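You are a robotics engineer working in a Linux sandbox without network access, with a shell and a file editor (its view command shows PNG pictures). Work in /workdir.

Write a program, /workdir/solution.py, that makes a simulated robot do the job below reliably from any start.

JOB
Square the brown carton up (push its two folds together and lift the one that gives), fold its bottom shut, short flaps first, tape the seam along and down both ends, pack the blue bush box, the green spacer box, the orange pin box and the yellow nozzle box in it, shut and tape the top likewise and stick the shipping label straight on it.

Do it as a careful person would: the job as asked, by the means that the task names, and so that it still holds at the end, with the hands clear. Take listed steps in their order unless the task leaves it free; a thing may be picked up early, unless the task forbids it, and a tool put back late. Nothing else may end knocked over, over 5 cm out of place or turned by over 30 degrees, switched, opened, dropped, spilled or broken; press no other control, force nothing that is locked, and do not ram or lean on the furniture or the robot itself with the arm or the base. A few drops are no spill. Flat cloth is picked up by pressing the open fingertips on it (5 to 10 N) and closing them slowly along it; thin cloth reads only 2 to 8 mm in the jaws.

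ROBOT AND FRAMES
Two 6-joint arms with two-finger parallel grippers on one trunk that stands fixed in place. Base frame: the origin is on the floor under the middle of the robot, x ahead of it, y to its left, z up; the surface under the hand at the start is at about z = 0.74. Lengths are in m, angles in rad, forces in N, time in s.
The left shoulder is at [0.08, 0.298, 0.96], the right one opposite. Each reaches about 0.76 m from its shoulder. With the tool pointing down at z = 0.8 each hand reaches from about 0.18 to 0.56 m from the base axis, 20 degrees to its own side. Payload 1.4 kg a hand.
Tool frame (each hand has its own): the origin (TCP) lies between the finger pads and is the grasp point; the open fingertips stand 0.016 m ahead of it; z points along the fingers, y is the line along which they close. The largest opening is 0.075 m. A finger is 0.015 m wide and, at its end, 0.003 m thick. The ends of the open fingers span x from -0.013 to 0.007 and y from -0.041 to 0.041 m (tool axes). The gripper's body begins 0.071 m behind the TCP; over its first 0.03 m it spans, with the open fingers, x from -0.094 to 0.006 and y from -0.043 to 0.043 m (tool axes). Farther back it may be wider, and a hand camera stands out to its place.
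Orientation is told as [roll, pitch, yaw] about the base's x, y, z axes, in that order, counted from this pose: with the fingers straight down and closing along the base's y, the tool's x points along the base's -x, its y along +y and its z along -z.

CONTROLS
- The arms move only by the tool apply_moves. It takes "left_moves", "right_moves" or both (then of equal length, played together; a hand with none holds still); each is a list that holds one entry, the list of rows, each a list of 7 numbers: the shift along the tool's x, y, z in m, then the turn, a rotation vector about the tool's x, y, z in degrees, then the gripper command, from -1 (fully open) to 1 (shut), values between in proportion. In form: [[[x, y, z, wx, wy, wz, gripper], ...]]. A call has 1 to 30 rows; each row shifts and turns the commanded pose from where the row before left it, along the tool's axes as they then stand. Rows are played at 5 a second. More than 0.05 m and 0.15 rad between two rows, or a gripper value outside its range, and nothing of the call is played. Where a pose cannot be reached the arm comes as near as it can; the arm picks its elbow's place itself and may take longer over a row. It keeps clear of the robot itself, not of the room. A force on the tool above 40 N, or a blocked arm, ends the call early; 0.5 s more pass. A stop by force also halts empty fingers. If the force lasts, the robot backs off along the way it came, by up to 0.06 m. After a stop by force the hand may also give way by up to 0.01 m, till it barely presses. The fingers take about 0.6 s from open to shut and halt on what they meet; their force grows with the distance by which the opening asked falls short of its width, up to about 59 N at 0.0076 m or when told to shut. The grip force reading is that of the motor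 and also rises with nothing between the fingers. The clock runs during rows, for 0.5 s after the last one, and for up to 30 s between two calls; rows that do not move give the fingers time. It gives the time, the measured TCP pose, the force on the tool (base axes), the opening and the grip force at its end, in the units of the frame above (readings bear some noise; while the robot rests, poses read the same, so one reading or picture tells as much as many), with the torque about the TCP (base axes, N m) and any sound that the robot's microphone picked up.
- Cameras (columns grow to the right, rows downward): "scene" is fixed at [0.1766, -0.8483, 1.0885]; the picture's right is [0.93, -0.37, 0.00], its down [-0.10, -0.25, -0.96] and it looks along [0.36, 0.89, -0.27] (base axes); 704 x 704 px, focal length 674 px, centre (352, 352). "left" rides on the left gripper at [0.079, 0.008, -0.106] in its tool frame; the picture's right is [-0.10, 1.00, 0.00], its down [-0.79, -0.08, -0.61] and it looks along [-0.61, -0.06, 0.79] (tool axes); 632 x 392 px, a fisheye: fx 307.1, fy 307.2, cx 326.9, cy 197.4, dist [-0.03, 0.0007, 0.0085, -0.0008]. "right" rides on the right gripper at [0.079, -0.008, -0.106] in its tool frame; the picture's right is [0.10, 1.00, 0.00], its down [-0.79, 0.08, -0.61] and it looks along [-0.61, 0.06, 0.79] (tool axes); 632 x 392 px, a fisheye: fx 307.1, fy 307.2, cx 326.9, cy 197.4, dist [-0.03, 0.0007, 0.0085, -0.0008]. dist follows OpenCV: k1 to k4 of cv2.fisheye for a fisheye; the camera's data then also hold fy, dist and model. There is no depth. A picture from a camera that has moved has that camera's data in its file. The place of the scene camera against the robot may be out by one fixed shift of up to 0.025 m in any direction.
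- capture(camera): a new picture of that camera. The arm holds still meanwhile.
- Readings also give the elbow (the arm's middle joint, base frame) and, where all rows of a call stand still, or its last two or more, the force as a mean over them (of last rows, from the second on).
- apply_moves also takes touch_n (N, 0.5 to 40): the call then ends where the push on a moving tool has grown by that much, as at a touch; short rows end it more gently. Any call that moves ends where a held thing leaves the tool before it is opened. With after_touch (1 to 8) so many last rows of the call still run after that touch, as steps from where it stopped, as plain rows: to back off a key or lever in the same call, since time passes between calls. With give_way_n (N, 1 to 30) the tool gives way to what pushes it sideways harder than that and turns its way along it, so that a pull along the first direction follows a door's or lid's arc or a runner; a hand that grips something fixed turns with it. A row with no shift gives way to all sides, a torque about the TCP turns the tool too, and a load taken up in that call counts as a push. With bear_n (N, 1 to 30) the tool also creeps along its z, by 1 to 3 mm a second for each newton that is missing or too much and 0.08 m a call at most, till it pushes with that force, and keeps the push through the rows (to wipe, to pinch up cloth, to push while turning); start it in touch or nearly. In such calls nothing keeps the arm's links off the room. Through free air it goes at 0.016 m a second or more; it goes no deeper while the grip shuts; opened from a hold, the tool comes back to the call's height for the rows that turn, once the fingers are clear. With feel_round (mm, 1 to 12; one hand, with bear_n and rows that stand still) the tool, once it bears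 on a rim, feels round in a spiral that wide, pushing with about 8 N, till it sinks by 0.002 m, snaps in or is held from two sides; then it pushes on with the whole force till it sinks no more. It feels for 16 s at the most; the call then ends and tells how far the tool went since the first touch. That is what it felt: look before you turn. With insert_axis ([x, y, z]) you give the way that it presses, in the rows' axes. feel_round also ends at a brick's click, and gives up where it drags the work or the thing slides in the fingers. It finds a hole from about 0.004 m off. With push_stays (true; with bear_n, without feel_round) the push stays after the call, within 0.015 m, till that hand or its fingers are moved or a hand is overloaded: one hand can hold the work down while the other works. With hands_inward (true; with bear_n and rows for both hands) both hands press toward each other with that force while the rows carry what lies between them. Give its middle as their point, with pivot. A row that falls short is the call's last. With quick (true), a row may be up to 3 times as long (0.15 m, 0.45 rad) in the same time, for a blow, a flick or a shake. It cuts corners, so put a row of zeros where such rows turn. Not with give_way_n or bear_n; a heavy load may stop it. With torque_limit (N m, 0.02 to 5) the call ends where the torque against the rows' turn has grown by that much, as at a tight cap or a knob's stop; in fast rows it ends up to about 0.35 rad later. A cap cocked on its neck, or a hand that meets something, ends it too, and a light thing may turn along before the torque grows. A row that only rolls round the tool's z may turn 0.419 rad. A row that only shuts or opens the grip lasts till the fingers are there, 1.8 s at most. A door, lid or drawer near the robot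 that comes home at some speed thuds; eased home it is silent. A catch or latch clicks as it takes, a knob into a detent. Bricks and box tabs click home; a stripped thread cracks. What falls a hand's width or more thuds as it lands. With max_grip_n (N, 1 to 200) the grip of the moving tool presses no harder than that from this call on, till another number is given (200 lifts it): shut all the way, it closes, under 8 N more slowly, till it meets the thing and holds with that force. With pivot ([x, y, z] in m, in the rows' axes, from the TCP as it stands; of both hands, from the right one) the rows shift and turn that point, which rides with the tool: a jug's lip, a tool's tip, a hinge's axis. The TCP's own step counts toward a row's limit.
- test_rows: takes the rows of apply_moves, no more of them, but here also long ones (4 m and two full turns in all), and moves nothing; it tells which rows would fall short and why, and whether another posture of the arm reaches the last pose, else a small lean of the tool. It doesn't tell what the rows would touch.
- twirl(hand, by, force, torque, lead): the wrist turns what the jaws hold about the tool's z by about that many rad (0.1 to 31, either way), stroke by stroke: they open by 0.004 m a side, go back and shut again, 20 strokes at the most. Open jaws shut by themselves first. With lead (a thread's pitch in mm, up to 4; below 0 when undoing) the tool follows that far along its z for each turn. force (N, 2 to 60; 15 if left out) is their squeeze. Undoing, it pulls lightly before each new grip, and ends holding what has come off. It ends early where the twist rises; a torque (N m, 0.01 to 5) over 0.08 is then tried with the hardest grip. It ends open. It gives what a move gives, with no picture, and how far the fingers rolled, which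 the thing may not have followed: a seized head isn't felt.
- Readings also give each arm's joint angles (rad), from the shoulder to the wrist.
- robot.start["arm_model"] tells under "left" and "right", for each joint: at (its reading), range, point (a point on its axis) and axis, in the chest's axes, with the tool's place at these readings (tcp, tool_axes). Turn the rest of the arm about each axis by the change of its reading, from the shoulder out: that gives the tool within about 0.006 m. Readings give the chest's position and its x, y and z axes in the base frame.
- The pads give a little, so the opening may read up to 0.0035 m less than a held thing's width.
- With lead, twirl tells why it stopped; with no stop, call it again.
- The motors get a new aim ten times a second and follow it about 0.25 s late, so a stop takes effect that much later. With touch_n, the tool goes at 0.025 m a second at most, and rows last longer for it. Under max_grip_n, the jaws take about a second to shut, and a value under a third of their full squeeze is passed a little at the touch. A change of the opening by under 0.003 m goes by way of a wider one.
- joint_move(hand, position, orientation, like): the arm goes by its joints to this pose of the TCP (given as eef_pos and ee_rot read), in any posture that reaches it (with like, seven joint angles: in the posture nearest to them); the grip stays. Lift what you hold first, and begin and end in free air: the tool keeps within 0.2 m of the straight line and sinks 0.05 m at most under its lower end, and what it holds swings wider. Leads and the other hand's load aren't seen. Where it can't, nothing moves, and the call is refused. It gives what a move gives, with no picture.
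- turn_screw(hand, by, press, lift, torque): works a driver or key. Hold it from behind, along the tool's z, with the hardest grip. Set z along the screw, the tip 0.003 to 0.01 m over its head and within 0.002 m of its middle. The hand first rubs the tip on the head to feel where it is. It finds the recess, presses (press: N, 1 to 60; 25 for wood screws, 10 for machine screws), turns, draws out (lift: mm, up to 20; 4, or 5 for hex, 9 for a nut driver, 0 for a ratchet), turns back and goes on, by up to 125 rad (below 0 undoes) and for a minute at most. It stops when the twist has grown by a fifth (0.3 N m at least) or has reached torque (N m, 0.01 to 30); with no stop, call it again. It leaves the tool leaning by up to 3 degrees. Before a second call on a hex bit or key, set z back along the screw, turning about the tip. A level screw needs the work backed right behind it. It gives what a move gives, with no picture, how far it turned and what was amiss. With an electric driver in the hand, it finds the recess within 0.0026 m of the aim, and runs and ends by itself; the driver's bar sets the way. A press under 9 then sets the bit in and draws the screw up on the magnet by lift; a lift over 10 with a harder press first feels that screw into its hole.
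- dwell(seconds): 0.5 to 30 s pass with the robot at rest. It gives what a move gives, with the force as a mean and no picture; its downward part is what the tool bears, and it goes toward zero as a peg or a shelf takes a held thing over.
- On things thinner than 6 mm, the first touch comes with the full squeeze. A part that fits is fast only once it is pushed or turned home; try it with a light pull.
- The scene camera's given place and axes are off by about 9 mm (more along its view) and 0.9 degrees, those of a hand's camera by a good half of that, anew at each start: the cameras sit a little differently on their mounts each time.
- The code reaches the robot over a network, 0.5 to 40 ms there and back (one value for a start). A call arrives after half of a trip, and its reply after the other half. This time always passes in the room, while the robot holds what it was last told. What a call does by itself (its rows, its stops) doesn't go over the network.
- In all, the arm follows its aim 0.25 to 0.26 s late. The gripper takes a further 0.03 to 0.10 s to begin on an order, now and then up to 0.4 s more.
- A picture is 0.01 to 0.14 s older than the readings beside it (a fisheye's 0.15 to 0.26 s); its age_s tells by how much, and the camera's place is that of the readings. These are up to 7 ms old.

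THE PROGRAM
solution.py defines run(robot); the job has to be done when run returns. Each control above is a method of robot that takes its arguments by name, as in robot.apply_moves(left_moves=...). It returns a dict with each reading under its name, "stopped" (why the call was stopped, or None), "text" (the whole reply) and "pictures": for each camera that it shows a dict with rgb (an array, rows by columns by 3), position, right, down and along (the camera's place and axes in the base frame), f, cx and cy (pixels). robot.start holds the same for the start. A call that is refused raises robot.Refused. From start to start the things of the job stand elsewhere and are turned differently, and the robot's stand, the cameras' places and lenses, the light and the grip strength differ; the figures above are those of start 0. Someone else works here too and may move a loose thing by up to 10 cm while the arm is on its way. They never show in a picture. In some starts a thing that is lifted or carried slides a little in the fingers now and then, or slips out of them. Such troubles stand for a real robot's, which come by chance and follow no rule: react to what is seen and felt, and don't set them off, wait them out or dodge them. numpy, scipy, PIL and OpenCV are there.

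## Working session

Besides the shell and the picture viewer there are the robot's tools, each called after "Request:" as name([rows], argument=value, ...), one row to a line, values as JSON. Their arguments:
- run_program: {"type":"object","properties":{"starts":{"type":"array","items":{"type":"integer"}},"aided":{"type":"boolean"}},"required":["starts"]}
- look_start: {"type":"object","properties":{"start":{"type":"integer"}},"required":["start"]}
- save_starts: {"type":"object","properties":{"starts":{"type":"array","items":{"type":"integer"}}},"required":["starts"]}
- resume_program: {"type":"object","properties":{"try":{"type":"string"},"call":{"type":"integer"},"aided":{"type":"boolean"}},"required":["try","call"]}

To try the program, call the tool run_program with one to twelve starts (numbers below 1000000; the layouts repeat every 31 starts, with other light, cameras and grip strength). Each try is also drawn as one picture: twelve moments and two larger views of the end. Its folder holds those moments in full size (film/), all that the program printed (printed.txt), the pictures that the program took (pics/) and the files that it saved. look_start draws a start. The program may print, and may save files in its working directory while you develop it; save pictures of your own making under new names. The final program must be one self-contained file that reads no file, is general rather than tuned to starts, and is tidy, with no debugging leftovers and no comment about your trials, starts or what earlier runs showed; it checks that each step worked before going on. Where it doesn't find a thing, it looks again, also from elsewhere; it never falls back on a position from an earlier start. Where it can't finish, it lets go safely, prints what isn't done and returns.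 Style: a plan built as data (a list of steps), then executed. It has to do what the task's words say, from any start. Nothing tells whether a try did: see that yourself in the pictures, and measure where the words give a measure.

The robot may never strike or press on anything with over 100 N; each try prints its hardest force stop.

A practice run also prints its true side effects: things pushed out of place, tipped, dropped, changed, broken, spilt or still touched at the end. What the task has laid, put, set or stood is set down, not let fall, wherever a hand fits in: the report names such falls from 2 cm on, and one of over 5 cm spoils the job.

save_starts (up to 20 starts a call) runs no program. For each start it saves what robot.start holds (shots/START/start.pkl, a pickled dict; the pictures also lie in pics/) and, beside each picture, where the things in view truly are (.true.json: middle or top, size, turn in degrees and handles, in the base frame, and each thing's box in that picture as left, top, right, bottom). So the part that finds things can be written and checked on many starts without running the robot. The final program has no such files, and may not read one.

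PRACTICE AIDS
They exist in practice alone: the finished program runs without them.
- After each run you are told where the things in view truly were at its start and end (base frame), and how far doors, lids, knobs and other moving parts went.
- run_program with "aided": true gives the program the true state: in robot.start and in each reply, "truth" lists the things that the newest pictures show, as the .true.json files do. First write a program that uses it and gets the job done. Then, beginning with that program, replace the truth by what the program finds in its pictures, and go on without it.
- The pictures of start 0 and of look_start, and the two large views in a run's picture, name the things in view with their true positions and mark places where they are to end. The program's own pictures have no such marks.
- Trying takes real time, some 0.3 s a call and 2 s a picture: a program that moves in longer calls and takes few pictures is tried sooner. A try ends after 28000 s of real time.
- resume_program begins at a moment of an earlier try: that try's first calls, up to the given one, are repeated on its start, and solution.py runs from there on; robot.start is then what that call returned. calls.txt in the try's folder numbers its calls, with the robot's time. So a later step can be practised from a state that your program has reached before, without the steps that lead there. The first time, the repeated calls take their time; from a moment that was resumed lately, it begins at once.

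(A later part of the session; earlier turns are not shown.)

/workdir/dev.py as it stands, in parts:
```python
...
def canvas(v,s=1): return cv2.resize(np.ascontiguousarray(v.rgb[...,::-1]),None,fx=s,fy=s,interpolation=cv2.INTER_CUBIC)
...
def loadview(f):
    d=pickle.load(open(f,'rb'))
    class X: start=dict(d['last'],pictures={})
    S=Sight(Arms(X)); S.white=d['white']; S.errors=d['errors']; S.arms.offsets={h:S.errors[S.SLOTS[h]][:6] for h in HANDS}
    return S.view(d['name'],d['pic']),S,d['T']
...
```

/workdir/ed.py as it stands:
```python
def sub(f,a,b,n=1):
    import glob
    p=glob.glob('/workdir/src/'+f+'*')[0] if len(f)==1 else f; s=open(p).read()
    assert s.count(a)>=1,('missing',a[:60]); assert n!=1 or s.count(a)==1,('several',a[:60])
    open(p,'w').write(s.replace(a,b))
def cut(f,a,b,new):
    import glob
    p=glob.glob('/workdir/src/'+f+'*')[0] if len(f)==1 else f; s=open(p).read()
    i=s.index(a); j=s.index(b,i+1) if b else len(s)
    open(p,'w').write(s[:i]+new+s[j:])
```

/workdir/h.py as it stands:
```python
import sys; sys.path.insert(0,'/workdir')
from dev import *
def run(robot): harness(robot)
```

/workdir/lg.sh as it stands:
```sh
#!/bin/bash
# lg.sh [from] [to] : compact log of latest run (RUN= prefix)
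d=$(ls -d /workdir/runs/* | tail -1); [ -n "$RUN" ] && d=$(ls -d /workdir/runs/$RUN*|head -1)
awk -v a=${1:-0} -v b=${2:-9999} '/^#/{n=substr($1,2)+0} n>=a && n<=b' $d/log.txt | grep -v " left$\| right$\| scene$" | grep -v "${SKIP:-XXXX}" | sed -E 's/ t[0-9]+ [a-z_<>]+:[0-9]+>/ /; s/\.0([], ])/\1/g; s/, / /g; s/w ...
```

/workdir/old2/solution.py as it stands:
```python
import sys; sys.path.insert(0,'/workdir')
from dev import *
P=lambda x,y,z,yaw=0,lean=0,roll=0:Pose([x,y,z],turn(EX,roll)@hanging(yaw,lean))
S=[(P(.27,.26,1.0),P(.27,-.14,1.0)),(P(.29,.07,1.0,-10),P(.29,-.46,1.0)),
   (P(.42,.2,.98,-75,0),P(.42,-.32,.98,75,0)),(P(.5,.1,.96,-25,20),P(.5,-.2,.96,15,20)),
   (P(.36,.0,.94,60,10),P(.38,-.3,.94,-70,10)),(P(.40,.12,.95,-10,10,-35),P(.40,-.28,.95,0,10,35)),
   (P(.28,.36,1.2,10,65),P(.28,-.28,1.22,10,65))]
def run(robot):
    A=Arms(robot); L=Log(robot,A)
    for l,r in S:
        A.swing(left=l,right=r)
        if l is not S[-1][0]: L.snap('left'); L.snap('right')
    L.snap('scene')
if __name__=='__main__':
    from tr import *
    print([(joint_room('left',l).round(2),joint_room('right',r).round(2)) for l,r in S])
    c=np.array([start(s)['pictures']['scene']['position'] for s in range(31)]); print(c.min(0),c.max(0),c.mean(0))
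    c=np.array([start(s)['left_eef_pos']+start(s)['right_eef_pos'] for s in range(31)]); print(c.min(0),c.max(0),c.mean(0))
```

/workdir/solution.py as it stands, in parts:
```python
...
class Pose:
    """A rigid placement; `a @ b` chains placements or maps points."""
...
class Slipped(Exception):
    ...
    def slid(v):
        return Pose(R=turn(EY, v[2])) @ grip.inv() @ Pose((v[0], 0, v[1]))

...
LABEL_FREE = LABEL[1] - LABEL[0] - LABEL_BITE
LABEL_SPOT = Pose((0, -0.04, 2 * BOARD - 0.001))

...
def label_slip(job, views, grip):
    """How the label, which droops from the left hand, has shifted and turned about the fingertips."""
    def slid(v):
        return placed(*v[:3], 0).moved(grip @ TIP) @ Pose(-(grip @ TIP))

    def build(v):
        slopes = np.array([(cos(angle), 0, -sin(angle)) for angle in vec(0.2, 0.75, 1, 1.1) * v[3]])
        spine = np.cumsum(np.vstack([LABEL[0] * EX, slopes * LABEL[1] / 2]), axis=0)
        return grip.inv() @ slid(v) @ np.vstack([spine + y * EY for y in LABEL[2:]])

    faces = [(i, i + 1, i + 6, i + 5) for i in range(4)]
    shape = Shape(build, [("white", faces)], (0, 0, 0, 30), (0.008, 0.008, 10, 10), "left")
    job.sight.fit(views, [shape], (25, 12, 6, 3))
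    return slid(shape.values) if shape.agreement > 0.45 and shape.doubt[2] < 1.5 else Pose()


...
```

```bash
cd /workdir && python3 tz.py 098_start19 098_start20 098_start23 098_start25 098_start27 098_start28 && python3 - <<'E'
import cv2,glob,numpy as np
m=cv2.imread('m.png'); m=cv2.resize(m,None,fx=.62,fy=.62,interpolation=cv2.INTER_AREA)
from dev import *
v,_,_=loadview('runs/097_start55/v045.pkl'); b=canvas(v)[250:540,480:704]; b=cv2.resize(b,None,fx=2.5,fy=2.5,interpolation=cv2.INTER_CUBIC)
o=np.zeros((max(m.shape[0],b.shape[0]),m.shape[1]+b.shape[1],3),np.uint8); o[:m.shape[0],:m.shape[1]]=m; o[:b.shape[0],m.shape[1]:]=b; cv2.imwrite('m.png',o)
E
```

```text
(no output)
```

View /workdir/m.png

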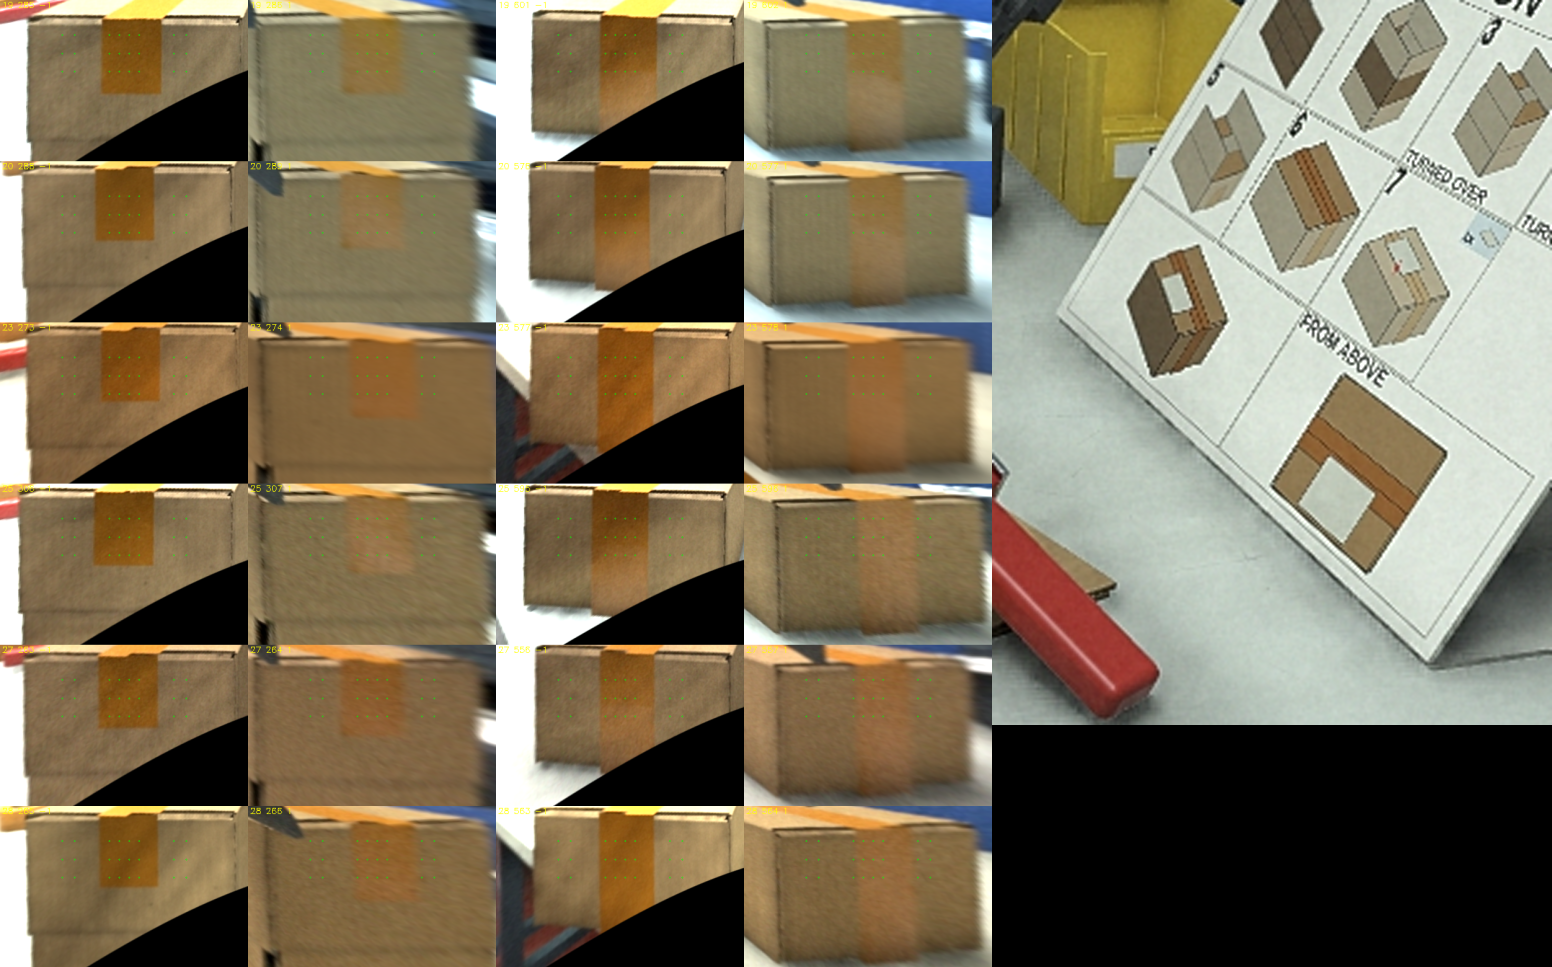

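```bash
cd /workdir && for r in runs/09[68]_*; do if grep -q DONE $r/printed.txt; then echo -n "${r#runs/} "; grep -o "DONE.*" $r/printed.txt | cut -d' ' -f6-8,12-13 | tr '\n' ' '; grep "fit white" $r/log.txt | tail -2 | tr -d '\n'; echo; fi; done; RUN=098_start27; n=$(grep -o "DONE [0-9]*" runs/$RUN/printed.txt | cut -d' ' -f2); RUN=$RUN W=150 ./lg.sh $((n-32)) $((n-12))
```

```text
096_start10 [-2 -19 5] y-2.2 t0    fit white [-5 -14] [-0.09, 41.48] a0.69 n69   fit white [391 -148] [-32.0, 1.0] a0.94 n80
096_start11 [3 -13 5] y0.3 t0    fit white [0 -20] [-1.084, 42.876] a0.59 n75   fit white [386 -141] [-30.0, 1.0] a0.95 n90
096_start12 [-3 -40 5] y-0.0 t0    fit white [628 101] [-1.0, 1.0] a0.75 n64   fit white [377 -183] [-28.0, 1.0] a0.94 n84
096_start16 [-3 -20 5] y-1.7 t0    fit white [4 -11] [0.34, 40.433] a0.73 n66   fit white [408 -155] [-27.0, 1.0] a0.94 n77
096_start17 [-2 -19 5] y-2.8 t0    fit white [-4 -10] [-0.157, 42.71] a0.68 n71   fit white [394 -153] [-28.0, 1.0] a0.94 n80
096_start7 [4 -6 5] y-0.9 t0    fit white [-2 -23] [1.13, 41.344] a0.74 n67   fit white [407 -151] [-27.0, 1.0] a0.94 n79
096_start8 [6 -21 5] y-0.6 t0    fit white [1 -6] [1.407, 41.841] a0.62 n60   fit white [395 -150] [-26.0, 1.0] a0.94 n75
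096_start9 [5 -15 5] y0.5 t0    fit white [-2 -17] [-0.445, 39.626] a0.54 n74   fit white [387 -153] [-31.0, 1.0] a0.94 n83
098_start19 [0 -13 5] y0.9 t0    fit white [4 -17] [0.958, 38.372] a0.70 n45   fit white [394 -159] [-26.0, 1.0] a0.93 n70
098_start20 [-1 -20 5] y-1.2 t0    fit white [1 -16] [-0.797, 39.77] a0.68 n71   fit white [395 -134] [-26.0, 1.0] a0.94 n81
098_start22 [10 -31 5] y0.3 t0    fit white [-6 0] [-0.755, 39.803] a0.76 n63   fit white [451 -120] [-27.0, 1.0] a0.94 n80
098_start23 [2 -24 5] y0.5 t0    fit white [1 -12] [-1.246, 42.379] a0.47 n76   fit white [405 -146] [-27.0, 1.0] a0.95 n88
098_start25 [1 -17 5] y-2.1 t0    fit white [6 -11] [0.678, 37.972] a0.53 n68   fit white [401 -159] [-30.0, 1.0] a0.94 n83
098_start26 [3 -28 5] y-1.1 t0    fit white [-7 -7] [0.215, 40.111] a0.60 n63   fit white [440 -105] [-30.0, 1.0] a0.94 n74
098_start27 [-3 -19 5] y-1.1 t0    fit white [-1 -14] [0.639, 41.722] a0.58 n62   fit white [387 -161] [-30.0, 1.0] a0.94 n77
098_start28 [4 -8 5] y0.3 t0    fit white [-1 -19] [-1.129, 41.445] a0.63 n71   fit white [399 -169] [-26.0, 1.0] a0.94 n81
098_start29 [6 -21 5] y-0.1 t0    fit white [5 -14] [0.234, 40.541] a0.57 n60   fit white [403 -162] [-26.0, 1.0] a0.94 n78
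098_start30 [0 -23 5] y-0.8 t0    fit white [-4 -16] [0.279, 41.988] a0.57 n70   fit white [386 -163] [-29.0, 1.0] a0.94 n79
#571 :78 |l [459 130 915] F[-3 2 1] w74.9 c[373 -215 792] t90 btf=90 ftf=90 ltf=90 rtf=97 rw=88
   fit dark [622 66] [14] a0.70 n109
#573 :78 |r [420 -395 988] F[3 -2 1] w74.9 c[373 -215 792] t90 btf=90 ftf=90 ltf=90 rtf=97 rw=88
#574 :78 |l [527 53 933] F[-3 2 0] w30.4 c[373 -215 792] t90 btf=90 ftf=90 ltf=90 rtf=97 rw=88
   fit dark [618 64] [14] a0.71 n135
   fit white [609 63] [14 1] a0.87 n57
#576 :119 |l [504 48 834] F[-2 2 3] w30.4 c[373 -215 792] t90 btf=90 ftf=90 ltf=90 rtf=97 rw=88
#577 :120 |l [546 57 829] F[-3 2 2] w0.3 c[373 -215 792] t90 btf=90 ftf=90 ltf=90 rtf=97 rw=88
#578 :122 |l [515 49 935] F[2 -1 -2] w0.3 c[373 -215 792] t90 btf=90 ftf=90 ltf=90 rtf=97 rw=88
#580 :78 |l [362 -151 956] F[2 -3 -1] w0.3 c[373 -215 792] t90 btf=90 ftf=90 ltf=90 rtf=97 rw=88
#581 :134 |l [362 -151 936] F[1 0 2] w0.3 |r [417 -317 987] F[3 -2 0] w74.9 c[373 -215 792] t90 btf=90 ftf=90 ltf=90 rtf=97 rw=88
   fit card [410 -141] [-28 -3 90 84 90 90 90 90 90 90] a0.87 n447
   fit white [-1 -14] [0.639 41.722] a0.58 n62
#584 :139 |l [348 -128 862] F[-2 4 6] w0.3 c[373 -216 792] t90 btf=90 ftf=90 ltf=90 rtf=97 rw=88
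#585 :140 |r [431 -202 888] F[-3 -2 0] c[373 -216 792] t90 btf=90 ftf=90 ltf=90 rtf=97 rw=88
#586 :141 |r [430 -200 860] F[-2 -1 8] c[373 -216 792] t90 btf=90 ftf=90 ltf=90 rtf=97 rw=88
#587 :141 |r [430 -200 859] F[2 2 12] c[373 -216 792] t90 btf=90 ftf=90 ltf=90 rtf=97 rw=88
#588 :147 |r [423 -192 859] F[4 1 12] c[373 -216 792] t90 btf=90 ftf=90 ltf=90 rtf=97 rw=88
#589 :148 |l [316 -62 913] F[2 -1 -3] w12.2 c[373 -216 792] t90 btf=90 ftf=90 ltf=90 rtf=97 rw=88
#590 :78 |l [270 332 1019] F[0 -1 -2] w74.9 c[373 -216 792] t90 btf=90 ftf=90 ltf=90 rtf=97 rw=88
#591 :151 |r [428 -186 862] F[3 -1 7] w49.1 c[362 -204 792] t90 btf=90 ftf=90 ltf=90 rtf=97 rw=88
```

```bash
cd /workdir && grep -n "0.049" runs/098_start27/src.txt | tail -2; cat > e.py <<'E'
from ed import *
sub('m','''    return slid(shape.values) if shape.agreement''','''    return slid(shape.values * (1, 0, 1, 1)) if shape.agreement''')
sub('m','has shifted and turned about the fingertips','has slid out and turned about the fingertips')
sub('m','LABEL_SPOT = Pose((0, -0.04,','LABEL_SPOT = Pose((0, -0.042,')
E
python3 e.py; cp h.py solution.py
```

```text
1867:    if arms.follow([{"left": straddle(carton, BOARD + z, 0.049 - inward)} for inward, z in contacts], speed=0.1):
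2365:    arms.play([{"right": dab(0.02)[-1]}, {"right_gap": 0.049, "rows": 3}])
```

Request:
run_program(starts=[126,127,128,129,130,137,138,139,145,148,142,1], aided=true)

```text
start 126: the program ran to its end; ended at 1020 s after 652 calls; force stops 2, the hardest at 40 N; side effects: none; picture: runs/102_start126/film.png
truly, at the start (base frame, m): brown carton middle [0.45, -0.045, 0.742], turned -90.0 degrees; blue bush box middle [0.345, 0.155, 0.759], turned -93.0 degrees; brown carton inside top [0.405, -0.045, 0.828], turned -90.0 degrees; green spacer box middle [0.303, 0.332, 0.757], turned 97.0 degrees; orange pin box middle [0.439, 0.13, 0.755], turned 138.0 degrees; yellow nozzle box middle [0.51, 0.269, 0.758], turned 64.0 degrees; shipping label middle [0.62, 0.205, 0.815], turned -90.0 degrees; brown carton front bottom flap middle [0.356, -0.045, 0.742], turned to 0.0 degrees (shut 90.0, open 0.0); brown carton left bottom flap middle [0.36, -0.01, 0.749], turned to 0.0 degrees (shut 90.0, open 0.0); brown carton back bottom flap middle [0.356, -0.215, 0.752], turned to 0.0 degrees (shut 90.0, open 0.0); brown carton left wall middle [0.45, -0.01, 0.749], turned to 2.0 degrees (shut 90.0, open 0.0); brown carton right bottom flap middle [0.36, -0.25, 0.745], turned to -0.0 degrees (shut 90.0, open 0.0); brown carton back wall middle [0.45, -0.215, 0.752], turned to 178.0 degrees (shut 90.0, open 0.0); brown carton right wall middle [0.45, -0.25, 0.745], turned to 2.0 degrees (shut 90.0, open 0.0); brown carton front top flap middle [0.544, -0.045, 0.742], turned to 0.0 degrees (shut 90.0, open 0.0); brown carton left top flap middle [0.54, -0.01, 0.749], turned to 0.0 degrees (shut 90.0, open 0.0)
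truly, at the end (base frame, m): brown carton middle [0.379, -0.197, 0.792], turned 156.0 degrees; shipping label middle [0.401, -0.153, 0.845], turned -115.0 degrees; brown carton front top flap middle [0.396, -0.158, 0.843], turned to 90.2 degrees (shut 90.0, open 0.0); brown carton right top flap middle [0.341, -0.084, 0.835], turned to 95.4 degrees (shut 90.0, open 0.0); brown carton left top flap middle [0.484, -0.151, 0.839], turned to 89.9 degrees (shut 90.0, open 0.0); brown carton back top flap middle [0.428, -0.077, 0.843], turned to 90.1 degrees (shut 90.0, open 0.0); brown carton right wall middle [0.302, -0.067, 0.792], turned to 88.4 degrees (shut 90.0, open 0.0); brown carton front bottom flap middle [0.396, -0.158, 0.742], turned to 90.0 degrees (shut 90.0, open 0.0); notes bin middle [0.525, 0.419, 0.802], turned -90.0 degrees; red tape gun middle [0.477, -0.459, 0.769], turned 10.0 degrees; brown carton left wall middle [0.523, -0.168, 0.792], turned to 88.4 degrees (shut 90.0, open 0.0); brown carton back bottom flap middle [0.428, -0.077, 0.742], turned to 90.0 degrees (shut 90.0, open 0.0); brown carton back wall middle [0.446, -0.037, 0.792], turned to 91.6 degrees (shut 90.0, open 0.0); small parcel tape roll middle [0.4, -0.66, 0.764], turned -90.0 degrees
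truly, parts that move: brown carton front bottom flap turns from 90 (shut) to 0 (open) degrees: 0 at the start, -1.5 to 90.3 on the way, 90 at the end; brown carton left bottom flap turns from 90 (shut) to 0 (open) degrees: 0 at the start, -0.2 to 158.4 on the way, 89.7 at the end; brown carton back bottom flap turns from 90 (shut) to 0 (open) degrees: 0 at the start, -0.1 to 90.3 on the way, 90 at the end; brown carton left wall turns from 90 (shut) to 0 (open) degrees: 2 at the start, 2 to 135 on the way, 88.4 at the end; brown carton right bottom flap turns from 90 (shut) to 0 (open) degrees: -0 at the start, -0 to 98.1 on the way, 89.7 at the end; brown carton back wall turns from 90 (shut) to 0 (open) degrees: 178 at the start, 45 to 178 on the way, 91.6 at the end; brown carton right wall turns from 90 (shut) to 0 (open) degrees: 2 at the start, 2 to 135 on the way, 88.4 at the end; brown carton front top flap turns from 90 (shut) to 0 (open) degrees: 0 at the start, -1.1 to 90.3 on the way, 90.2 at the end
0#21 1#42 2#80 3#101 4#112 5#208 6#297 7#335 8#346 9#364   NOTE #368 t611 pack:37>take_box:57 stopped in row 4 (left hand): the force on the tool passed its limit at 40 N (the readings are from after the stop); the
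10#391   NOTE #395 t657 pack:37>take_box:57 stopped in row 4 (left hand): the force on the tool passed its limit at 40 N (the readings are from after the stop); the
11#418 12#435 13#531 14#608 15#619 16#647 17#652 DONE 652 [401 -153 845] [5 -34 5] [76 114 0] y0.1 t0 [0.845, 0.845] tip [-313 349 159] w75.1

start 127: the program ran to its end; ended at 982 s after 621 calls; force stops 0; side effects: none; picture: runs/102_start127/film.png
truly, at the start (base frame, m): brown carton middle [0.5, -0.045, 0.742], turned -90.0 degrees; blue bush box middle [0.539, 0.154, 0.759], turned 175.0 degrees; brown carton inside top [0.455, -0.045, 0.828], turned -90.0 degrees; green spacer box middle [0.392, 0.314, 0.757], turned -42.0 degrees; orange pin box middle [0.714, 0.098, 0.755], turned 75.0 degrees; yellow nozzle box middle [0.558, 0.26, 0.758], turned -22.0 degrees; shipping label middle [0.67, 0.205, 0.815], turned -90.0 degrees; brown carton left bottom flap middle [0.41, -0.01, 0.749], turned to 0.0 degrees (shut 90.0, open 0.0); brown carton front bottom flap middle [0.406, -0.045, 0.742], turned to 0.0 degrees (shut 90.0, open 0.0); brown carton back bottom flap middle [0.406, -0.215, 0.752], turned to 0.0 degrees (shut 90.0, open 0.0); brown carton left wall middle [0.5, -0.01, 0.749], turned to 2.0 degrees (shut 90.0, open 0.0); brown carton right bottom flap middle [0.41, -0.25, 0.745], turned to -0.0 degrees (shut 90.0, open 0.0); brown carton back wall middle [0.5, -0.215, 0.752], turned to 178.0 degrees (shut 90.0, open 0.0); notes bin middle [0.57, 0.415, 0.802], turned -90.0 degrees; brown carton right wall middle [0.5, -0.25, 0.745], turned to 2.0 degrees (shut 90.0, open 0.0); brown carton left top flap middle [0.59, -0.01, 0.749], turned to 0.0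 degrees (shut 90.0, open 0.0)
truly, at the end (base frame, m): brown carton middle [0.377, -0.197, 0.792], turned 151.0 degrees; shipping label middle [0.405, -0.155, 0.845], turned -121.0 degrees; brown carton front top flap middle [0.399, -0.159, 0.843], turned to 90.2 degrees (shut 90.0, open 0.0); brown carton right top flap middle [0.351, -0.081, 0.837], turned to 93.0 degrees (shut 90.0, open 0.0); brown carton left top flap middle [0.487, -0.16, 0.839], turned to 89.9 degrees (shut 90.0, open 0.0); brown carton back top flap middle [0.439, -0.082, 0.843], turned to 90.1 degrees (shut 90.0, open 0.0); brown carton front bottom flap middle [0.399, -0.159, 0.742], turned to 90.0 degrees (shut 90.0, open 0.0); brown carton right wall middle [0.313, -0.061, 0.792], turned to 89.0 degrees (shut 90.0, open 0.0); brown carton left wall middle [0.525, -0.18, 0.792], turned to 89.0 degrees (shut 90.0, open 0.0); notes bin middle [0.57, 0.415, 0.802], turned -90.0 degrees; red tape gun middle [0.522, -0.456, 0.769], turned 10.0 degrees; brown carton back bottom flap middle [0.439, -0.082, 0.742], turned to 90.0 degrees (shut 90.0, open 0.0); brown carton back wall middle [0.46, -0.044, 0.792], turned to 91.0 degrees (shut 90.0, open 0.0)
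truly, parts that move: brown carton left bottom flap turns from 90 (shut) to 0 (open) degrees: 0 at the start, 0 to 159 on the way, 89.7 at the end; brown carton front bottom flap turns from 90 (shut) to 0 (open) degrees: 0 at the start, -3.1 to 90.3 on the way, 90 at the end; brown carton back bottom flap turns from 90 (shut) to 0 (open) degrees: 0 at the start, -3.3 to 90.3 on the way, 90 at the end; brown carton left wall turns from 90 (shut) to 0 (open) degrees: 2 at the start, 2 to 135 on the way, 89 at the end; brown carton right bottom flap turns from 90 (shut) to 0 (open) degrees: -0 at the start, -0 to 104.9 on the way, 89.7 at the end; brown carton back wall turns from 90 (shut) to 0 (open) degrees: 178 at the start, 45 to 178 on the way, 91 at the end; brown carton right wall turns from 90 (shut) to 0 (open) degrees: 2 at the start, 2 to 135 on the way, 89 at the end; brown carton left top flap turns from 90 (shut) to 0 (open) degrees: 0 at the start, -0.6 to 101.3 on the way, 89.9 at the end
0#30 1#31 2#60 3#80 4#91 5#187 6#275 7#313 8#324 9#341 10#358 11#387 12#404 13#500 14#577 15#588 16#616 17#621 DONE 621 [405 -155 845] [4 -34 5] [76 114 0] y-2.0 t0 [0.845, 0.845] tip [-344 324 164] w74.6

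start 128: the program ran to its end; ended at 670 s after 395 calls; force stops 0; side effects: pk pin is still touched; picture: runs/102_start128/film.png
truly, at the start (base frame, m): brown carton middle [0.457, -0.218, 0.742], turned -89.0 degrees; blue bush box middle [0.305, -0.02, 0.759], turned 168.0 degrees; brown carton inside top [0.413, -0.219, 0.828], turned -89.0 degrees; green spacer box middle [0.352, 0.167, 0.757], turned -174.0 degrees; orange pin box middle [0.481, 0.016, 0.755], turned 68.0 degrees; yellow nozzle box middle [0.494, 0.125, 0.758], turned 55.0 degrees; shipping label middle [0.612, 0.031, 0.815], turned -120.0 degrees; brown carton front bottom flap middle [0.363, -0.22, 0.742], turned to 0.0 degrees (shut 90.0, open 0.0); brown carton left bottom flap middle [0.367, -0.185, 0.749], turned to 0.0 degrees (shut 90.0, open 0.0); brown carton back bottom flap middle [0.367, -0.39, 0.752], turned to 0.0 degrees (shut 90.0, open 0.0); brown carton left wall middle [0.457, -0.183, 0.749], turned to 2.0 degrees (shut 90.0, open 0.0); brown carton right bottom flap middle [0.371, -0.425, 0.745], turned to -0.0 degrees (shut 90.0, open 0.0); brown carton back wall middle [0.46, -0.388, 0.752], turned to 178.0 degrees (shut 90.0, open 0.0); brown carton right wall middle [0.461, -0.424, 0.745], turned to 2.0 degrees (shut 90.0, open 0.0); brown carton left top flap middle [0.547, -0.182, 0.749], turned to 0.0 degrees (shut 90.0, open 0.0); brown carton front top flap middle [0.551, -0.217, 0.742], turned to 0.0 degrees (shut 90.0, open 0.0)
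truly, at the end (base frame, m): brown carton middle [0.358, -0.203, 0.792], turned 151.0 degrees; orange pin box middle [0.273, 0.319, 0.837], turned 21.0 degrees; yellow nozzle box middle [0.494, 0.125, 0.758], turned 55.0 degrees; shipping label middle [0.612, 0.031, 0.815], turned -120.0 degrees; brown carton front top flap middle [0.358, -0.203, 0.886], turned to 0.9 degrees (shut 90.0, open 0.0); notes bin middle [0.52, 0.265, 0.802], turned -90.0 degrees; brown carton right top flap middle [0.292, -0.067, 0.882], turned to 1.3 degrees (shut 90.0, open 0.0); brown carton left top flap middle [0.505, -0.186, 0.882], turned to -0.7 degrees (shut 90.0, open 0.0); brown carton front bottom flap middle [0.379, -0.166, 0.742], turned to 90.1 degrees (shut 90.0, open 0.0); brown carton right wall middle [0.291, -0.067, 0.792], turned to 87.8 degrees (shut 90.0, open 0.0); brown carton back top flap middle [0.437, -0.048, 0.886], turned to -0.5 degrees (shut 90.0, open 0.0); brown carton left wall middle [0.504, -0.185, 0.792], turned to 87.8 degrees (shut 90.0, open 0.0); red tape gun middle [0.457, -0.531, 0.769], turned 35.0 degrees; brown carton back bottom flap middle [0.416, -0.086, 0.742], turned to 90.1 degrees (shut 90.0, open 0.0); brown carton back wall middle [0.437, -0.049, 0.792], turned to 92.2 degrees (shut 90.0, open 0.0)
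truly, parts that move: brown carton front bottom flap turns from 90 (shut) to 0 (open) degrees: 0 at the start, -1.9 to 90.3 on the way, 90.1 at the end; brown carton left bottom flap turns from 90 (shut) to 0 (open) degrees: 0 at the start, 0 to 159.5 on the way, 89.8 at the end; brown carton back bottom flap turns from 90 (shut) to 0 (open) degrees: 0 at the start, 0 to 90.3 on the way, 90.1 at the end; brown carton left wall turns from 90 (shut) to 0 (open) degrees: 2 at the start, 2 to 135 on the way, 87.8 at the end; brown carton right bottom flap turns from 90 (shut) to 0 (open) degrees: -0 at the start, -0 to 102.4 on the way, 89.8 at the end; brown carton back wall turns from 90 (shut) to 0 (open) degrees: 178 at the start, 45 to 178 on the way, 92.2 at the end; brown carton right wall turns from 90 (shut) to 0 (open) degrees: 2 at the start, 2 to 135 on the way, 87.8 at the end; brown carton left top flap turns from 90 (shut) to 0 (open) degrees: 0 at the start, -0.7 to 0 on the way, -0.7 at the end
0#21 1#42 2#71 3#92 4#103 5#199 6#287 7#325 8#336 9#353 10#370   NOTE #390 t665 set_box:80>travel:78 the left forearm leant on something, up to 26 N stopped in row 12 (left hand): the arm was blocked
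  NOTE #391 t666 set_box:80>travel:80 the left forearm leant on something, up to 22 N stopped in row 3 (left hand): the arm was blocked (forearm on something 
  NOTE #392 t667 set_box:80>travel:78 the left forearm leant on something, up to 31 N stopped in row 2 (left hand): the arm was blocked (forearm on something 
  NOTE #393 t668 set_box:80>travel:80 the left forearm leant on something, up to 29 N stopped in row 3 (left hand): the arm was blocked (forearm on something 
FAILED 11 #395 the left arm is held up on its way

start 129: the program ran to its end; ended at 961 s after 628 calls; force stops 0; side effects: none; picture: runs/102_start129/film.png
truly, at the start (base frame, m): blue bush box middle [0.452, -0.017, 0.759], turned -3.0 degrees; brown carton inside top [0.455, -0.195, 0.828], turned -90.0 degrees; green spacer box middle [0.413, 0.096, 0.757], turned 31.0 degrees; orange pin box middle [0.572, 0.027, 0.755], turned 97.0 degrees; yellow nozzle box middle [0.515, 0.095, 0.758], turned -87.0 degrees; shipping label middle [0.67, 0.055, 0.815], turned -90.0 degrees; brown carton front bottom flap middle [0.406, -0.195, 0.742], turned to 0.0 degrees (shut 90.0, open 0.0); brown carton left bottom flap middle [0.41, -0.16, 0.749], turned to 0.0 degrees (shut 90.0, open 0.0); brown carton back bottom flap middle [0.406, -0.365, 0.752], turned to 0.0 degrees (shut 90.0, open 0.0); brown carton right bottom flap middle [0.41, -0.4, 0.745], turned to -0.0 degrees (shut 90.0, open 0.0); brown carton left wall middle [0.5, -0.16, 0.749], turned to 2.0 degrees (shut 90.0, open 0.0); brown carton back wall middle [0.5, -0.365, 0.752], turned to 178.0 degrees (shut 90.0, open 0.0); brown carton right wall middle [0.5, -0.4, 0.745], turned to 2.0 degrees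 (shut 90.0, open 0.0); brown carton left top flap middle [0.59, -0.16, 0.749], turned to 0.0 degrees (shut 90.0, open 0.0); brown carton front top flap middle [0.594, -0.195, 0.742], turned to 0.0 degrees (shut 90.0, open 0.0); brown carton back top flap middle [0.594, -0.365, 0.752], turned to 0.0 degrees (shut 90.0, open 0.0)
truly, at the end (base frame, m): brown carton middle [0.385, -0.207, 0.792], turned 154.0 degrees; shipping label middle [0.407, -0.171, 0.845], turned -117.0 degrees; brown carton front top flap middle [0.404, -0.168, 0.843], turned to 90.2 degrees (shut 90.0, open 0.0); brown carton right top flap middle [0.351, -0.093, 0.834], turned to 97.2 degrees (shut 90.0, open 0.0); brown carton left top flap middle [0.492, -0.163, 0.839], turned to 89.9 degrees (shut 90.0, open 0.0); brown carton back top flap middle [0.439, -0.088, 0.843], turned to 90.1 degrees (shut 90.0, open 0.0); brown carton right wall middle [0.312, -0.075, 0.792], turned to 88.8 degrees (shut 90.0, open 0.0); brown carton front bottom flap middle [0.404, -0.168, 0.742], turned to 90.0 degrees (shut 90.0, open 0.0); brown carton left wall middle [0.531, -0.182, 0.792], turned to 88.8 degrees (shut 90.0, open 0.0); notes bin middle [0.57, 0.265, 0.802], turned -90.0 degrees; brown carton back bottom flap middle [0.439, -0.088, 0.742], turned to 90.0 degrees (shut 90.0, open 0.0); brown carton back wall middle [0.458, -0.05, 0.792], turned to 91.2 degrees (shut 90.0, open 0.0)
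truly, parts that move: brown carton front bottom flap turns from 90 (shut) to 0 (open) degrees: 0 at the start, -1.5 to 90.3 on the way, 90 at the end; brown carton left bottom flap turns from 90 (shut) to 0 (open) degrees: 0 at the start, 0 to 163.6 on the way, 89.7 at the end; brown carton back bottom flap turns from 90 (shut) to 0 (open) degrees: 0 at the start, -0.1 to 90.3 on the way, 90 at the end; brown carton right bottom flap turns from 90 (shut) to 0 (open) degrees: -0 at the start, -0 to 102.4 on the way, 89.7 at the end; brown carton left wall turns from 90 (shut) to 0 (open) degrees: 2 at the start, 2 to 135 on the way, 88.8 at the end; brown carton back wall turns from 90 (shut) to 0 (open) degrees: 178 at the start, 45 to 178 on the way, 91.2 at the end; brown carton right wall turns from 90 (shut) to 0 (open) degrees: 2 at the start, 2 to 135 on the way, 88.8 at the end; brown carton left top flap turns from 90 (shut) to 0 (open) degrees: 0 at the start, 0 to 98.7 on the way, 89.9 at the end
0#21 1#42 2#71 3#90 4#101 5#197 6#285 7#322 8#333 9#350 10#377 11#394 12#411 13#507 14#584 15#595 16#623 17#628 DONE 628 [407 -171 845] [6 -39 5] [76 114 0] y-0.2 t0 [0.845, 0.845] tip [-336 347 160] w74.9

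start 130: the program ran to its end; ended at 1016 s after 650 calls; force stops 0; side effects: none; picture: runs/102_start130/film.png
truly, at the start (base frame, m): brown carton middle [0.362, -0.198, 0.742], turned -80.0 degrees; blue bush box middle [0.356, -0.008, 0.759], turned 14.0 degrees; brown carton inside top [0.319, -0.206, 0.828], turned -80.0 degrees; green spacer box middle [0.387, 0.125, 0.757], turned 90.0 degrees; orange pin box middle [0.429, -0.006, 0.755], turned 5.0 degrees; yellow nozzle box middle [0.496, 0.128, 0.758], turned -3.0 degrees; shipping label middle [0.613, -0.021, 0.815], turned -63.0 degrees; brown carton left wall middle [0.356, -0.163, 0.749], turned to 2.0 degrees (shut 90.0, open 0.0); brown carton left bottom flap middle [0.268, -0.179, 0.749], turned to 0.0 degrees (shut 90.0, open 0.0); brown carton front bottom flap middle [0.27, -0.214, 0.742], turned to 0.0 degrees (shut 90.0, open 0.0); brown carton left top flap middle [0.445, -0.147, 0.749], turned to 0.0 degrees (shut 90.0, open 0.0); brown carton front top flap middle [0.455, -0.181, 0.742], turned to 0.0 degrees (shut 90.0, open 0.0); brown carton back wall middle [0.392, -0.365, 0.752], turned to 178.0 degrees (shut 90.0, open 0.0); brown carton back bottom flap middle [0.3, -0.382, 0.752], turned to 0.0 degrees (shut 90.0, open 0.0); brown carton back top flap middle [0.485, -0.348, 0.752], turned to 0.0 degrees (shut 90.0, open 0.0); brown carton right wall middle [0.399, -0.4, 0.745], turned to 2.0 degrees (shut 90.0, open 0.0)
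truly, at the end (base frame, m): brown carton middle [0.39, -0.212, 0.792], turned 157.0 degrees; shipping label middle [0.394, -0.171, 0.845], turned -108.0 degrees; brown carton front top flap middle [0.408, -0.172, 0.843], turned to 90.2 degrees (shut 90.0, open 0.0); brown carton left top flap middle [0.496, -0.163, 0.839], turned to 89.9 degrees (shut 90.0, open 0.0); brown carton left wall middle [0.536, -0.18, 0.792], turned to 89.3 degrees (shut 90.0, open 0.0); brown carton back top flap middle [0.44, -0.091, 0.843], turned to 90.1 degrees (shut 90.0, open 0.0); brown carton right top flap middle [0.352, -0.1, 0.835], turned to 96.1 degrees (shut 90.0, open 0.0); brown carton back wall middle [0.457, -0.052, 0.792], turned to 90.7 degrees (shut 90.0, open 0.0); brown carton right wall middle [0.312, -0.083, 0.792], turned to 89.3 degrees (shut 90.0, open 0.0); red tape gun middle [0.518, -0.574, 0.769], turned 2.0 degrees; notes bin middle [0.52, 0.265, 0.802], turned -90.0 degrees; carton leaflet middle [0.817, -0.372, 0.873], turned -82.0 degrees; label feeder middle [0.636, -0.009, 0.777], turned -62.0 degrees
truly, parts that move: brown carton left wall turns from 90 (shut) to 0 (open) degrees: 2 at the start, 2 to 135 on the way, 89.3 at the end; brown carton left bottom flap turns from 90 (shut) to 0 (open) degrees: 0 at the start, 0 to 161.8 on the way, 89.7 at the end; brown carton front bottom flap turns from 90 (shut) to 0 (open) degrees: 0 at the start, -2.2 to 90.3 on the way, 90 at the end; brown carton left top flap turns from 90 (shut) to 0 (open) degrees: 0 at the start, 0 to 97.4 on the way, 89.9 at the end; brown carton front top flap turns from 90 (shut) to 0 (open) degrees: 0 at the start, -1 to 90.3 on the way, 90.2 at the end; brown carton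 back wall turns from 90 (shut) to 0 (open) degrees: 178 at the start, 45 to 178 on the way, 90.7 at the end; brown carton back bottom flap turns from 90 (shut) to 0 (open) degrees: 0 at the start, -1.8 to 90.3 on the way, 90 at the end; brown carton back top flap turns from 90 (shut) to 0 (open) degrees: 0 at the start, -4.4 to 90.3 on the way, 90.1 at the end
0#27   NOTE #33 t62 shift_a_box:97>take_box:60 stopped in row 3 (left hand): the held thing left the tool
1#69 2#98 3#117 4#138 5#234 6#322 7#360 8#371 9#388 10#405 11#422 12#439 13#535 14#612 15#623 FAILED 16 #650 the label does not lie straight on the carton

start 137: the program ran to its end; ended at 95 s after 45 calls; force stops 0; side effects: pk pin is still touched; picture: runs/102_start137/film.png
truly, at the start (base frame, m): brown carton middle [0.36, -0.191, 0.742], turned -68.0 degrees; blue bush box middle [0.354, 0.023, 0.759], turned 170.0 degrees; brown carton inside top [0.319, -0.208, 0.828], turned -68.0 degrees; green spacer box middle [0.275, 0.168, 0.757], turned -145.0 degrees; orange pin box middle [0.631, -0.095, 0.755], turned 76.0 degrees; yellow nozzle box middle [0.376, 0.14, 0.758], turned 77.0 degrees; shipping label middle [0.504, 0.081, 0.815], turned -73.0 degrees; brown carton left bottom flap middle [0.264, -0.193, 0.749], turned to 0.0 degrees (shut 90.0, open 0.0); brown carton front bottom flap middle [0.273, -0.227, 0.742], turned to 0.0 degrees (shut 90.0, open 0.0); brown carton left wall middle [0.347, -0.159, 0.749], turned to 2.0 degrees (shut 90.0, open 0.0); brown carton back bottom flap middle [0.338, -0.384, 0.752], turned to 0.0 degrees (shut 90.0, open 0.0); notes bin middle [0.47, 0.265, 0.802], turned -90.0 degrees; brown carton back wall middle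 [0.425, -0.348, 0.752], turned to 178.0 degrees (shut 90.0, open 0.0); brown carton left top flap middle [0.43, -0.125, 0.749], turned to 0.0 degrees (shut 90.0, open 0.0); brown carton front top flap middle [0.447, -0.156, 0.742], turned to 0.0 degrees (shut 90.0, open 0.0); brown carton right bottom flap middle [0.355, -0.415, 0.745], turned to -0.0 degrees (shut 90.0, open 0.0)
truly, at the end (base frame, m): blue bush box middle [0.353, 0.035, 0.759], turned 169.0 degrees; brown carton inside top [0.319, -0.208, 0.828], turned -68.0 degrees; green spacer box middle [0.275, 0.168, 0.757], turned -145.0 degrees; orange pin box middle [0.207, 0.35, 1.016], turned 44.0 degrees; yellow nozzle box middle [0.376, 0.14, 0.758], turned 77.0 degrees; shipping label middle [0.504, 0.081, 0.815], turned -73.0 degrees; brown carton back bottom flap middle [0.338, -0.384, 0.752], turned to 0.0 degrees (shut 90.0, open 0.0); brown carton front bottom flap middle [0.273, -0.227, 0.742], turned to 0.0 degrees (shut 90.0, open 0.0); brown carton right bottom flap middle [0.355, -0.415, 0.745], turned to -0.0 degrees (shut 90.0, open 0.0); brown carton left bottom flap middle [0.264, -0.193, 0.749], turned to 0.0 degrees (shut 90.0, open 0.0); brown carton back wall middle [0.425, -0.348, 0.752], turned to 178.0 degrees (shut 90.0, open 0.0); brown carton right wall middle [0.438, -0.381, 0.745], turned to 2.0 degrees (shut 90.0, open 0.0); brown carton left wall middle [0.347, -0.159, 0.749], turned to 2.0 degrees (shut 90.0, open 0.0); brown carton back top flap middle [0.511, -0.313, 0.752], turned to 0.0 degrees (shut 90.0, open 0.0); brown carton front top flap middle [0.447, -0.156, 0.742], turned to 0.0 degrees (shut 90.0, open 0.0); brown carton right top flap middle [0.521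, -0.347, 0.745], turned to -0.0 degrees (shut 90.0, open 0.0)
truly, parts that move: brown carton left bottom flap turns from 90 (shut) to 0 (open) degrees: 0 at the start, 0 to 0 on the way, 0 at the end; brown carton front bottom flap turns from 90 (shut) to 0 (open) degrees: 0 at the start, 0 to 0 on the way, 0 at the end; brown carton left wall turns from 90 (shut) to 0 (open) degrees: 2 at the start, 2 to 2 on the way, 2 at the end; brown carton back bottom flap turns from 90 (shut) to 0 (open) degrees: 0 at the start, 0 to 0 on the way, 0 at the end; brown carton back wall turns from 90 (shut) to 0 (open) degrees: 178 at the start, 178 to 178 on the way, 178 at the end; brown carton left top flap turns from 90 (shut) to 0 (open) degrees: 0 at the start, 0 to 0 on the way, 0 at the end; brown carton front top flap turns from 90 (shut) to 0 (open) degrees: 0 at the start, 0 to 0 on the way, 0 at the end; brown carton right bottom flap turns from 90 (shut) to 0 (open) degrees: -0 at the start, -0 to -0 on the way, -0 at the end
0#21   NOTE #28 t56 set_box:80>travel:78 stopped in row 8 (left hand): the held thing left the tool
  NOTE #40 t89 set_box:80>travel:78 the left forearm leant on something, up to 12 N stopped in row 30 (left hand): the arm was blocked
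  NOTE #41 t90 set_box:80>travel:80 the left forearm leant on something, up to 25 N stopped in row 3 (left hand): the arm was blocked
  NOTE #42 t91 set_box:80>travel:78 the left forearm leant on something, up to 26 N stopped in row 2 (left hand): the arm was blocked
FAILED 1 #45 the left arm is held up on its way

start 138: the program ran to its end; ended at 953 s after 613 calls; force stops 0; side effects: none; picture: runs/102_start138/film.png
truly, at the start (base frame, m): brown carton middle [0.426, -0.139, 0.742], turned -89.0 degrees; blue bush box middle [0.473, 0.153, 0.759], turned -14.0 degrees; brown carton inside top [0.382, -0.14, 0.828], turned -89.0 degrees; green spacer box middle [0.35, 0.15, 0.757], turned -68.0 degrees; orange pin box middle [0.386, 0.06, 0.755], turned 106.0 degrees; yellow nozzle box middle [0.675, -0.017, 0.758], turned -102.0 degrees; shipping label middle [0.635, 0.121, 0.815], turned -62.0 degrees; brown carton left bottom flap middle [0.336, -0.105, 0.749], turned to 0.0 degrees (shut 90.0, open 0.0); brown carton front bottom flap middle [0.333, -0.14, 0.742], turned to 0.0 degrees (shut 90.0, open 0.0); brown carton left wall middle [0.426, -0.104, 0.749], turned to 2.0 degrees (shut 90.0, open 0.0); brown carton back bottom flap middle [0.335, -0.31, 0.752], turned to 0.0 degrees (shut 90.0, open 0.0); brown carton back wall middle [0.429, -0.309, 0.752], turned to 178.0 degrees (shut 90.0, open 0.0); brown carton right bottom flap middle [0.34, -0.345, 0.745], turned to -0.0 degrees (shut 90.0, open 0.0); brown carton left top flap middle [0.516, -0.102, 0.749], turned to 0.0 degrees (shut 90.0, open 0.0); notes bin middle [0.52, 0.315, 0.802], turned -90.0 degrees; brown carton front top flap middle [0.52, -0.137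, 0.742], turned to 0.0 degrees (shut 90.0, open 0.0)
truly, at the end (base frame, m): brown carton middle [0.387, -0.191, 0.792], turned 155.0 degrees; shipping label middle [0.405, -0.151, 0.845], turned -116.0 degrees; brown carton front top flap middle [0.405, -0.152, 0.843], turned to 90.1 degrees (shut 90.0, open 0.0); brown carton right top flap middle [0.35, -0.078, 0.834], turned to 97.3 degrees (shut 90.0, open 0.0); brown carton left top flap middle [0.493, -0.145, 0.839], turned to 89.9 degrees (shut 90.0, open 0.0); brown carton back top flap middle [0.438, -0.071, 0.843], turned to 90.0 degrees (shut 90.0, open 0.0); brown carton right wall middle [0.311, -0.06, 0.792], turned to 88.7 degrees (shut 90.0, open 0.0); notes bin middle [0.52, 0.315, 0.802], turned -90.0 degrees; brown carton left wall middle [0.532, -0.162, 0.792], turned to 88.7 degrees (shut 90.0, open 0.0); red tape gun middle [0.473, -0.559, 0.769], turned 3.0 degrees; brown carton back bottom flap middle [0.438, -0.071, 0.742], turned to 90.0 degrees (shut 90.0, open 0.0); brown carton back wall middle [0.456, -0.032, 0.792], turned to 91.3 degrees (shut 90.0, open 0.0)
truly, parts that move: brown carton left bottom flap turns from 90 (shut) to 0 (open) degrees: 0 at the start, 0 to 160.2 on the way, 89.7 at the end; brown carton front bottom flap turns from 90 (shut) to 0 (open) degrees: 0 at the start, -2.9 to 90.3 on the way, 90 at the end; brown carton left wall turns from 90 (shut) to 0 (open) degrees: 2 at the start, 2 to 135 on the way, 88.7 at the end; brown carton back bottom flap turns from 90 (shut) to 0 (open) degrees: 0 at the start, -1.9 to 90.3 on the way, 90 at the end; brown carton back wall turns from 90 (shut) to 0 (open) degrees: 178 at the start, 45 to 178 on the way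, 91.3 at the end; brown carton right bottom flap turns from 90 (shut) to 0 (open) degrees: -0 at the start, -0 to 103.7 on the way, 89.7 at the end; brown carton left top flap turns from 90 (shut) to 0 (open) degrees: 0 at the start, -0.4 to 98.8 on the way, 89.9 at the end; brown carton front top flap turns from 90 (shut) to 0 (open) degrees: 0 at the start, -1.9 to 90.3 on the way, 90.1 at the end
0#21 1#44 2#73 3#92 4#103 5#199 6#287 7#326 8#327 9#345 10#362 11#379 12#396 13#492 14#569 15#580 16#608 17#613 DONE 613 [405 -151 845] [8 -25 5] [76 114 0] y0.2 t0 [0.845, 0.845] tip [-323 350 164] w74.5

start 139: the program ran to its end; ended at 973 s after 611 calls; force stops 0; side effects: none; picture: runs/102_start139/film.png
truly, at the start (base frame, m): brown carton middle [0.431, -0.207, 0.742], turned -103.0 degrees; blue bush box middle [0.354, -0.008, 0.759], turned -120.0 degrees; brown carton inside top [0.388, -0.197, 0.828], turned -103.0 degrees; green spacer box middle [0.332, 0.185, 0.757], turned 149.0 degrees; orange pin box middle [0.475, -0.022, 0.755], turned -163.0 degrees; yellow nozzle box middle [0.459, 0.117, 0.758], turned -89.0 degrees; shipping label middle [0.633, 0.049, 0.815], turned -123.0 degrees; brown carton left bottom flap middle [0.351, -0.153, 0.749], turned to 0.0 degrees (shut 90.0, open 0.0); brown carton front bottom flap middle [0.34, -0.186, 0.742], turned to 0.0 degrees (shut 90.0, open 0.0); brown carton left wall middle [0.439, -0.173, 0.749], turned to 2.0 degrees (shut 90.0, open 0.0); notes bin middle [0.52, 0.265, 0.802], turned -90.0 degrees; brown carton back bottom flap middle [0.302, -0.352, 0.752], turned to 0.0 degrees (shut 90.0, open 0.0); brown carton right bottom flap middle [0.298, -0.387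, 0.745], turned to -0.0 degrees (shut 90.0, open 0.0); brown carton back wall middle [0.393, -0.373, 0.752], turned to 178.0 degrees (shut 90.0, open 0.0); brown carton left top flap middle [0.527, -0.193, 0.749], turned to 0.0 degrees (shut 90.0, open 0.0); brown carton front top flap middle [0.523, -0.228, 0.742], turned to 0.0 degrees (shut 90.0, open 0.0)
truly, at the end (base frame, m): brown carton middle [0.363, -0.207, 0.792], turned 150.0 degrees; shipping label middle [0.407, -0.175, 0.845], turned -119.0 degrees; brown carton front top flap middle [0.384, -0.169, 0.843], turned to 90.1 degrees (shut 90.0, open 0.0); brown carton right top flap middle [0.336, -0.091, 0.834], turned to 97.0 degrees (shut 90.0, open 0.0); brown carton left top flap middle [0.473, -0.17, 0.839], turned to 89.9 degrees (shut 90.0, open 0.0); brown carton back top flap middle [0.425, -0.092, 0.843], turned to 90.0 degrees (shut 90.0, open 0.0); notes bin middle [0.528, 0.27, 0.802], turned -89.0 degrees; brown carton front bottom flap middle [0.384, -0.169, 0.742], turned to 90.0 degrees (shut 90.0, open 0.0); brown carton right wall middle [0.299, -0.071, 0.792], turned to 89.1 degrees (shut 90.0, open 0.0); brown carton left wall middle [0.51, -0.191, 0.792], turned to 89.1 degrees (shut 90.0, open 0.0); brown carton back wall middle [0.446, -0.055, 0.792], turned to 90.9 degrees (shut 90.0, open 0.0); red tape gun middle [0.456, -0.598, 0.769], turned 18.0 degrees
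truly, parts that move: brown carton left bottom flap turns from 90 (shut) to 0 (open) degrees: 0 at the start, 0 to 160 on the way, 89.7 at the end; brown carton front bottom flap turns from 90 (shut) to 0 (open) degrees: 0 at the start, -3.2 to 90.3 on the way, 90 at the end; brown carton left wall turns from 90 (shut) to 0 (open) degrees: 2 at the start, 2 to 135 on the way, 89.1 at the end; brown carton back bottom flap turns from 90 (shut) to 0 (open) degrees: 0 at the start, -7.5 to 90.3 on the way, 90 at the end; brown carton right bottom flap turns from 90 (shut) to 0 (open) degrees: -0 at the start, -0 to 112.1 on the way, 89.7 at the end; brown carton back wall turns from 90 (shut) to 0 (open) degrees: 178 at the start, 45 to 178 on the way, 90.9 at the end; brown carton left top flap turns from 90 (shut) to 0 (open) degrees: 0 at the start, 0 to 103.9 on the way, 89.9 at the end; brown carton front top flap turns from 90 (shut) to 0 (open) degrees: 0 at the start, -1.3 to 90.3 on the way, 90.1 at the end
0#21 1#42 2#71 3#91 4#112 5#208 6#285 7#324 8#335 9#352 10#369 11#386 12#403 13#499 14#577 15#578   NOTE #597 t937 run:3>stick_label:148 left hand out of reach, : row 1 (row 1: the arm can't take that pose from this posture; short by 0
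16#606 17#611 DONE 611 [407 -175 845] [19 -44 5] [76 114 0] y0.9 t0 [0.845, 0.845] tip [-348 327 156] w74.8

start 145: the program ran to its end; ended at 734 s after 440 calls; force stops 1, the hardest at 42 N; side effects: none; picture: runs/102_start145/film.png
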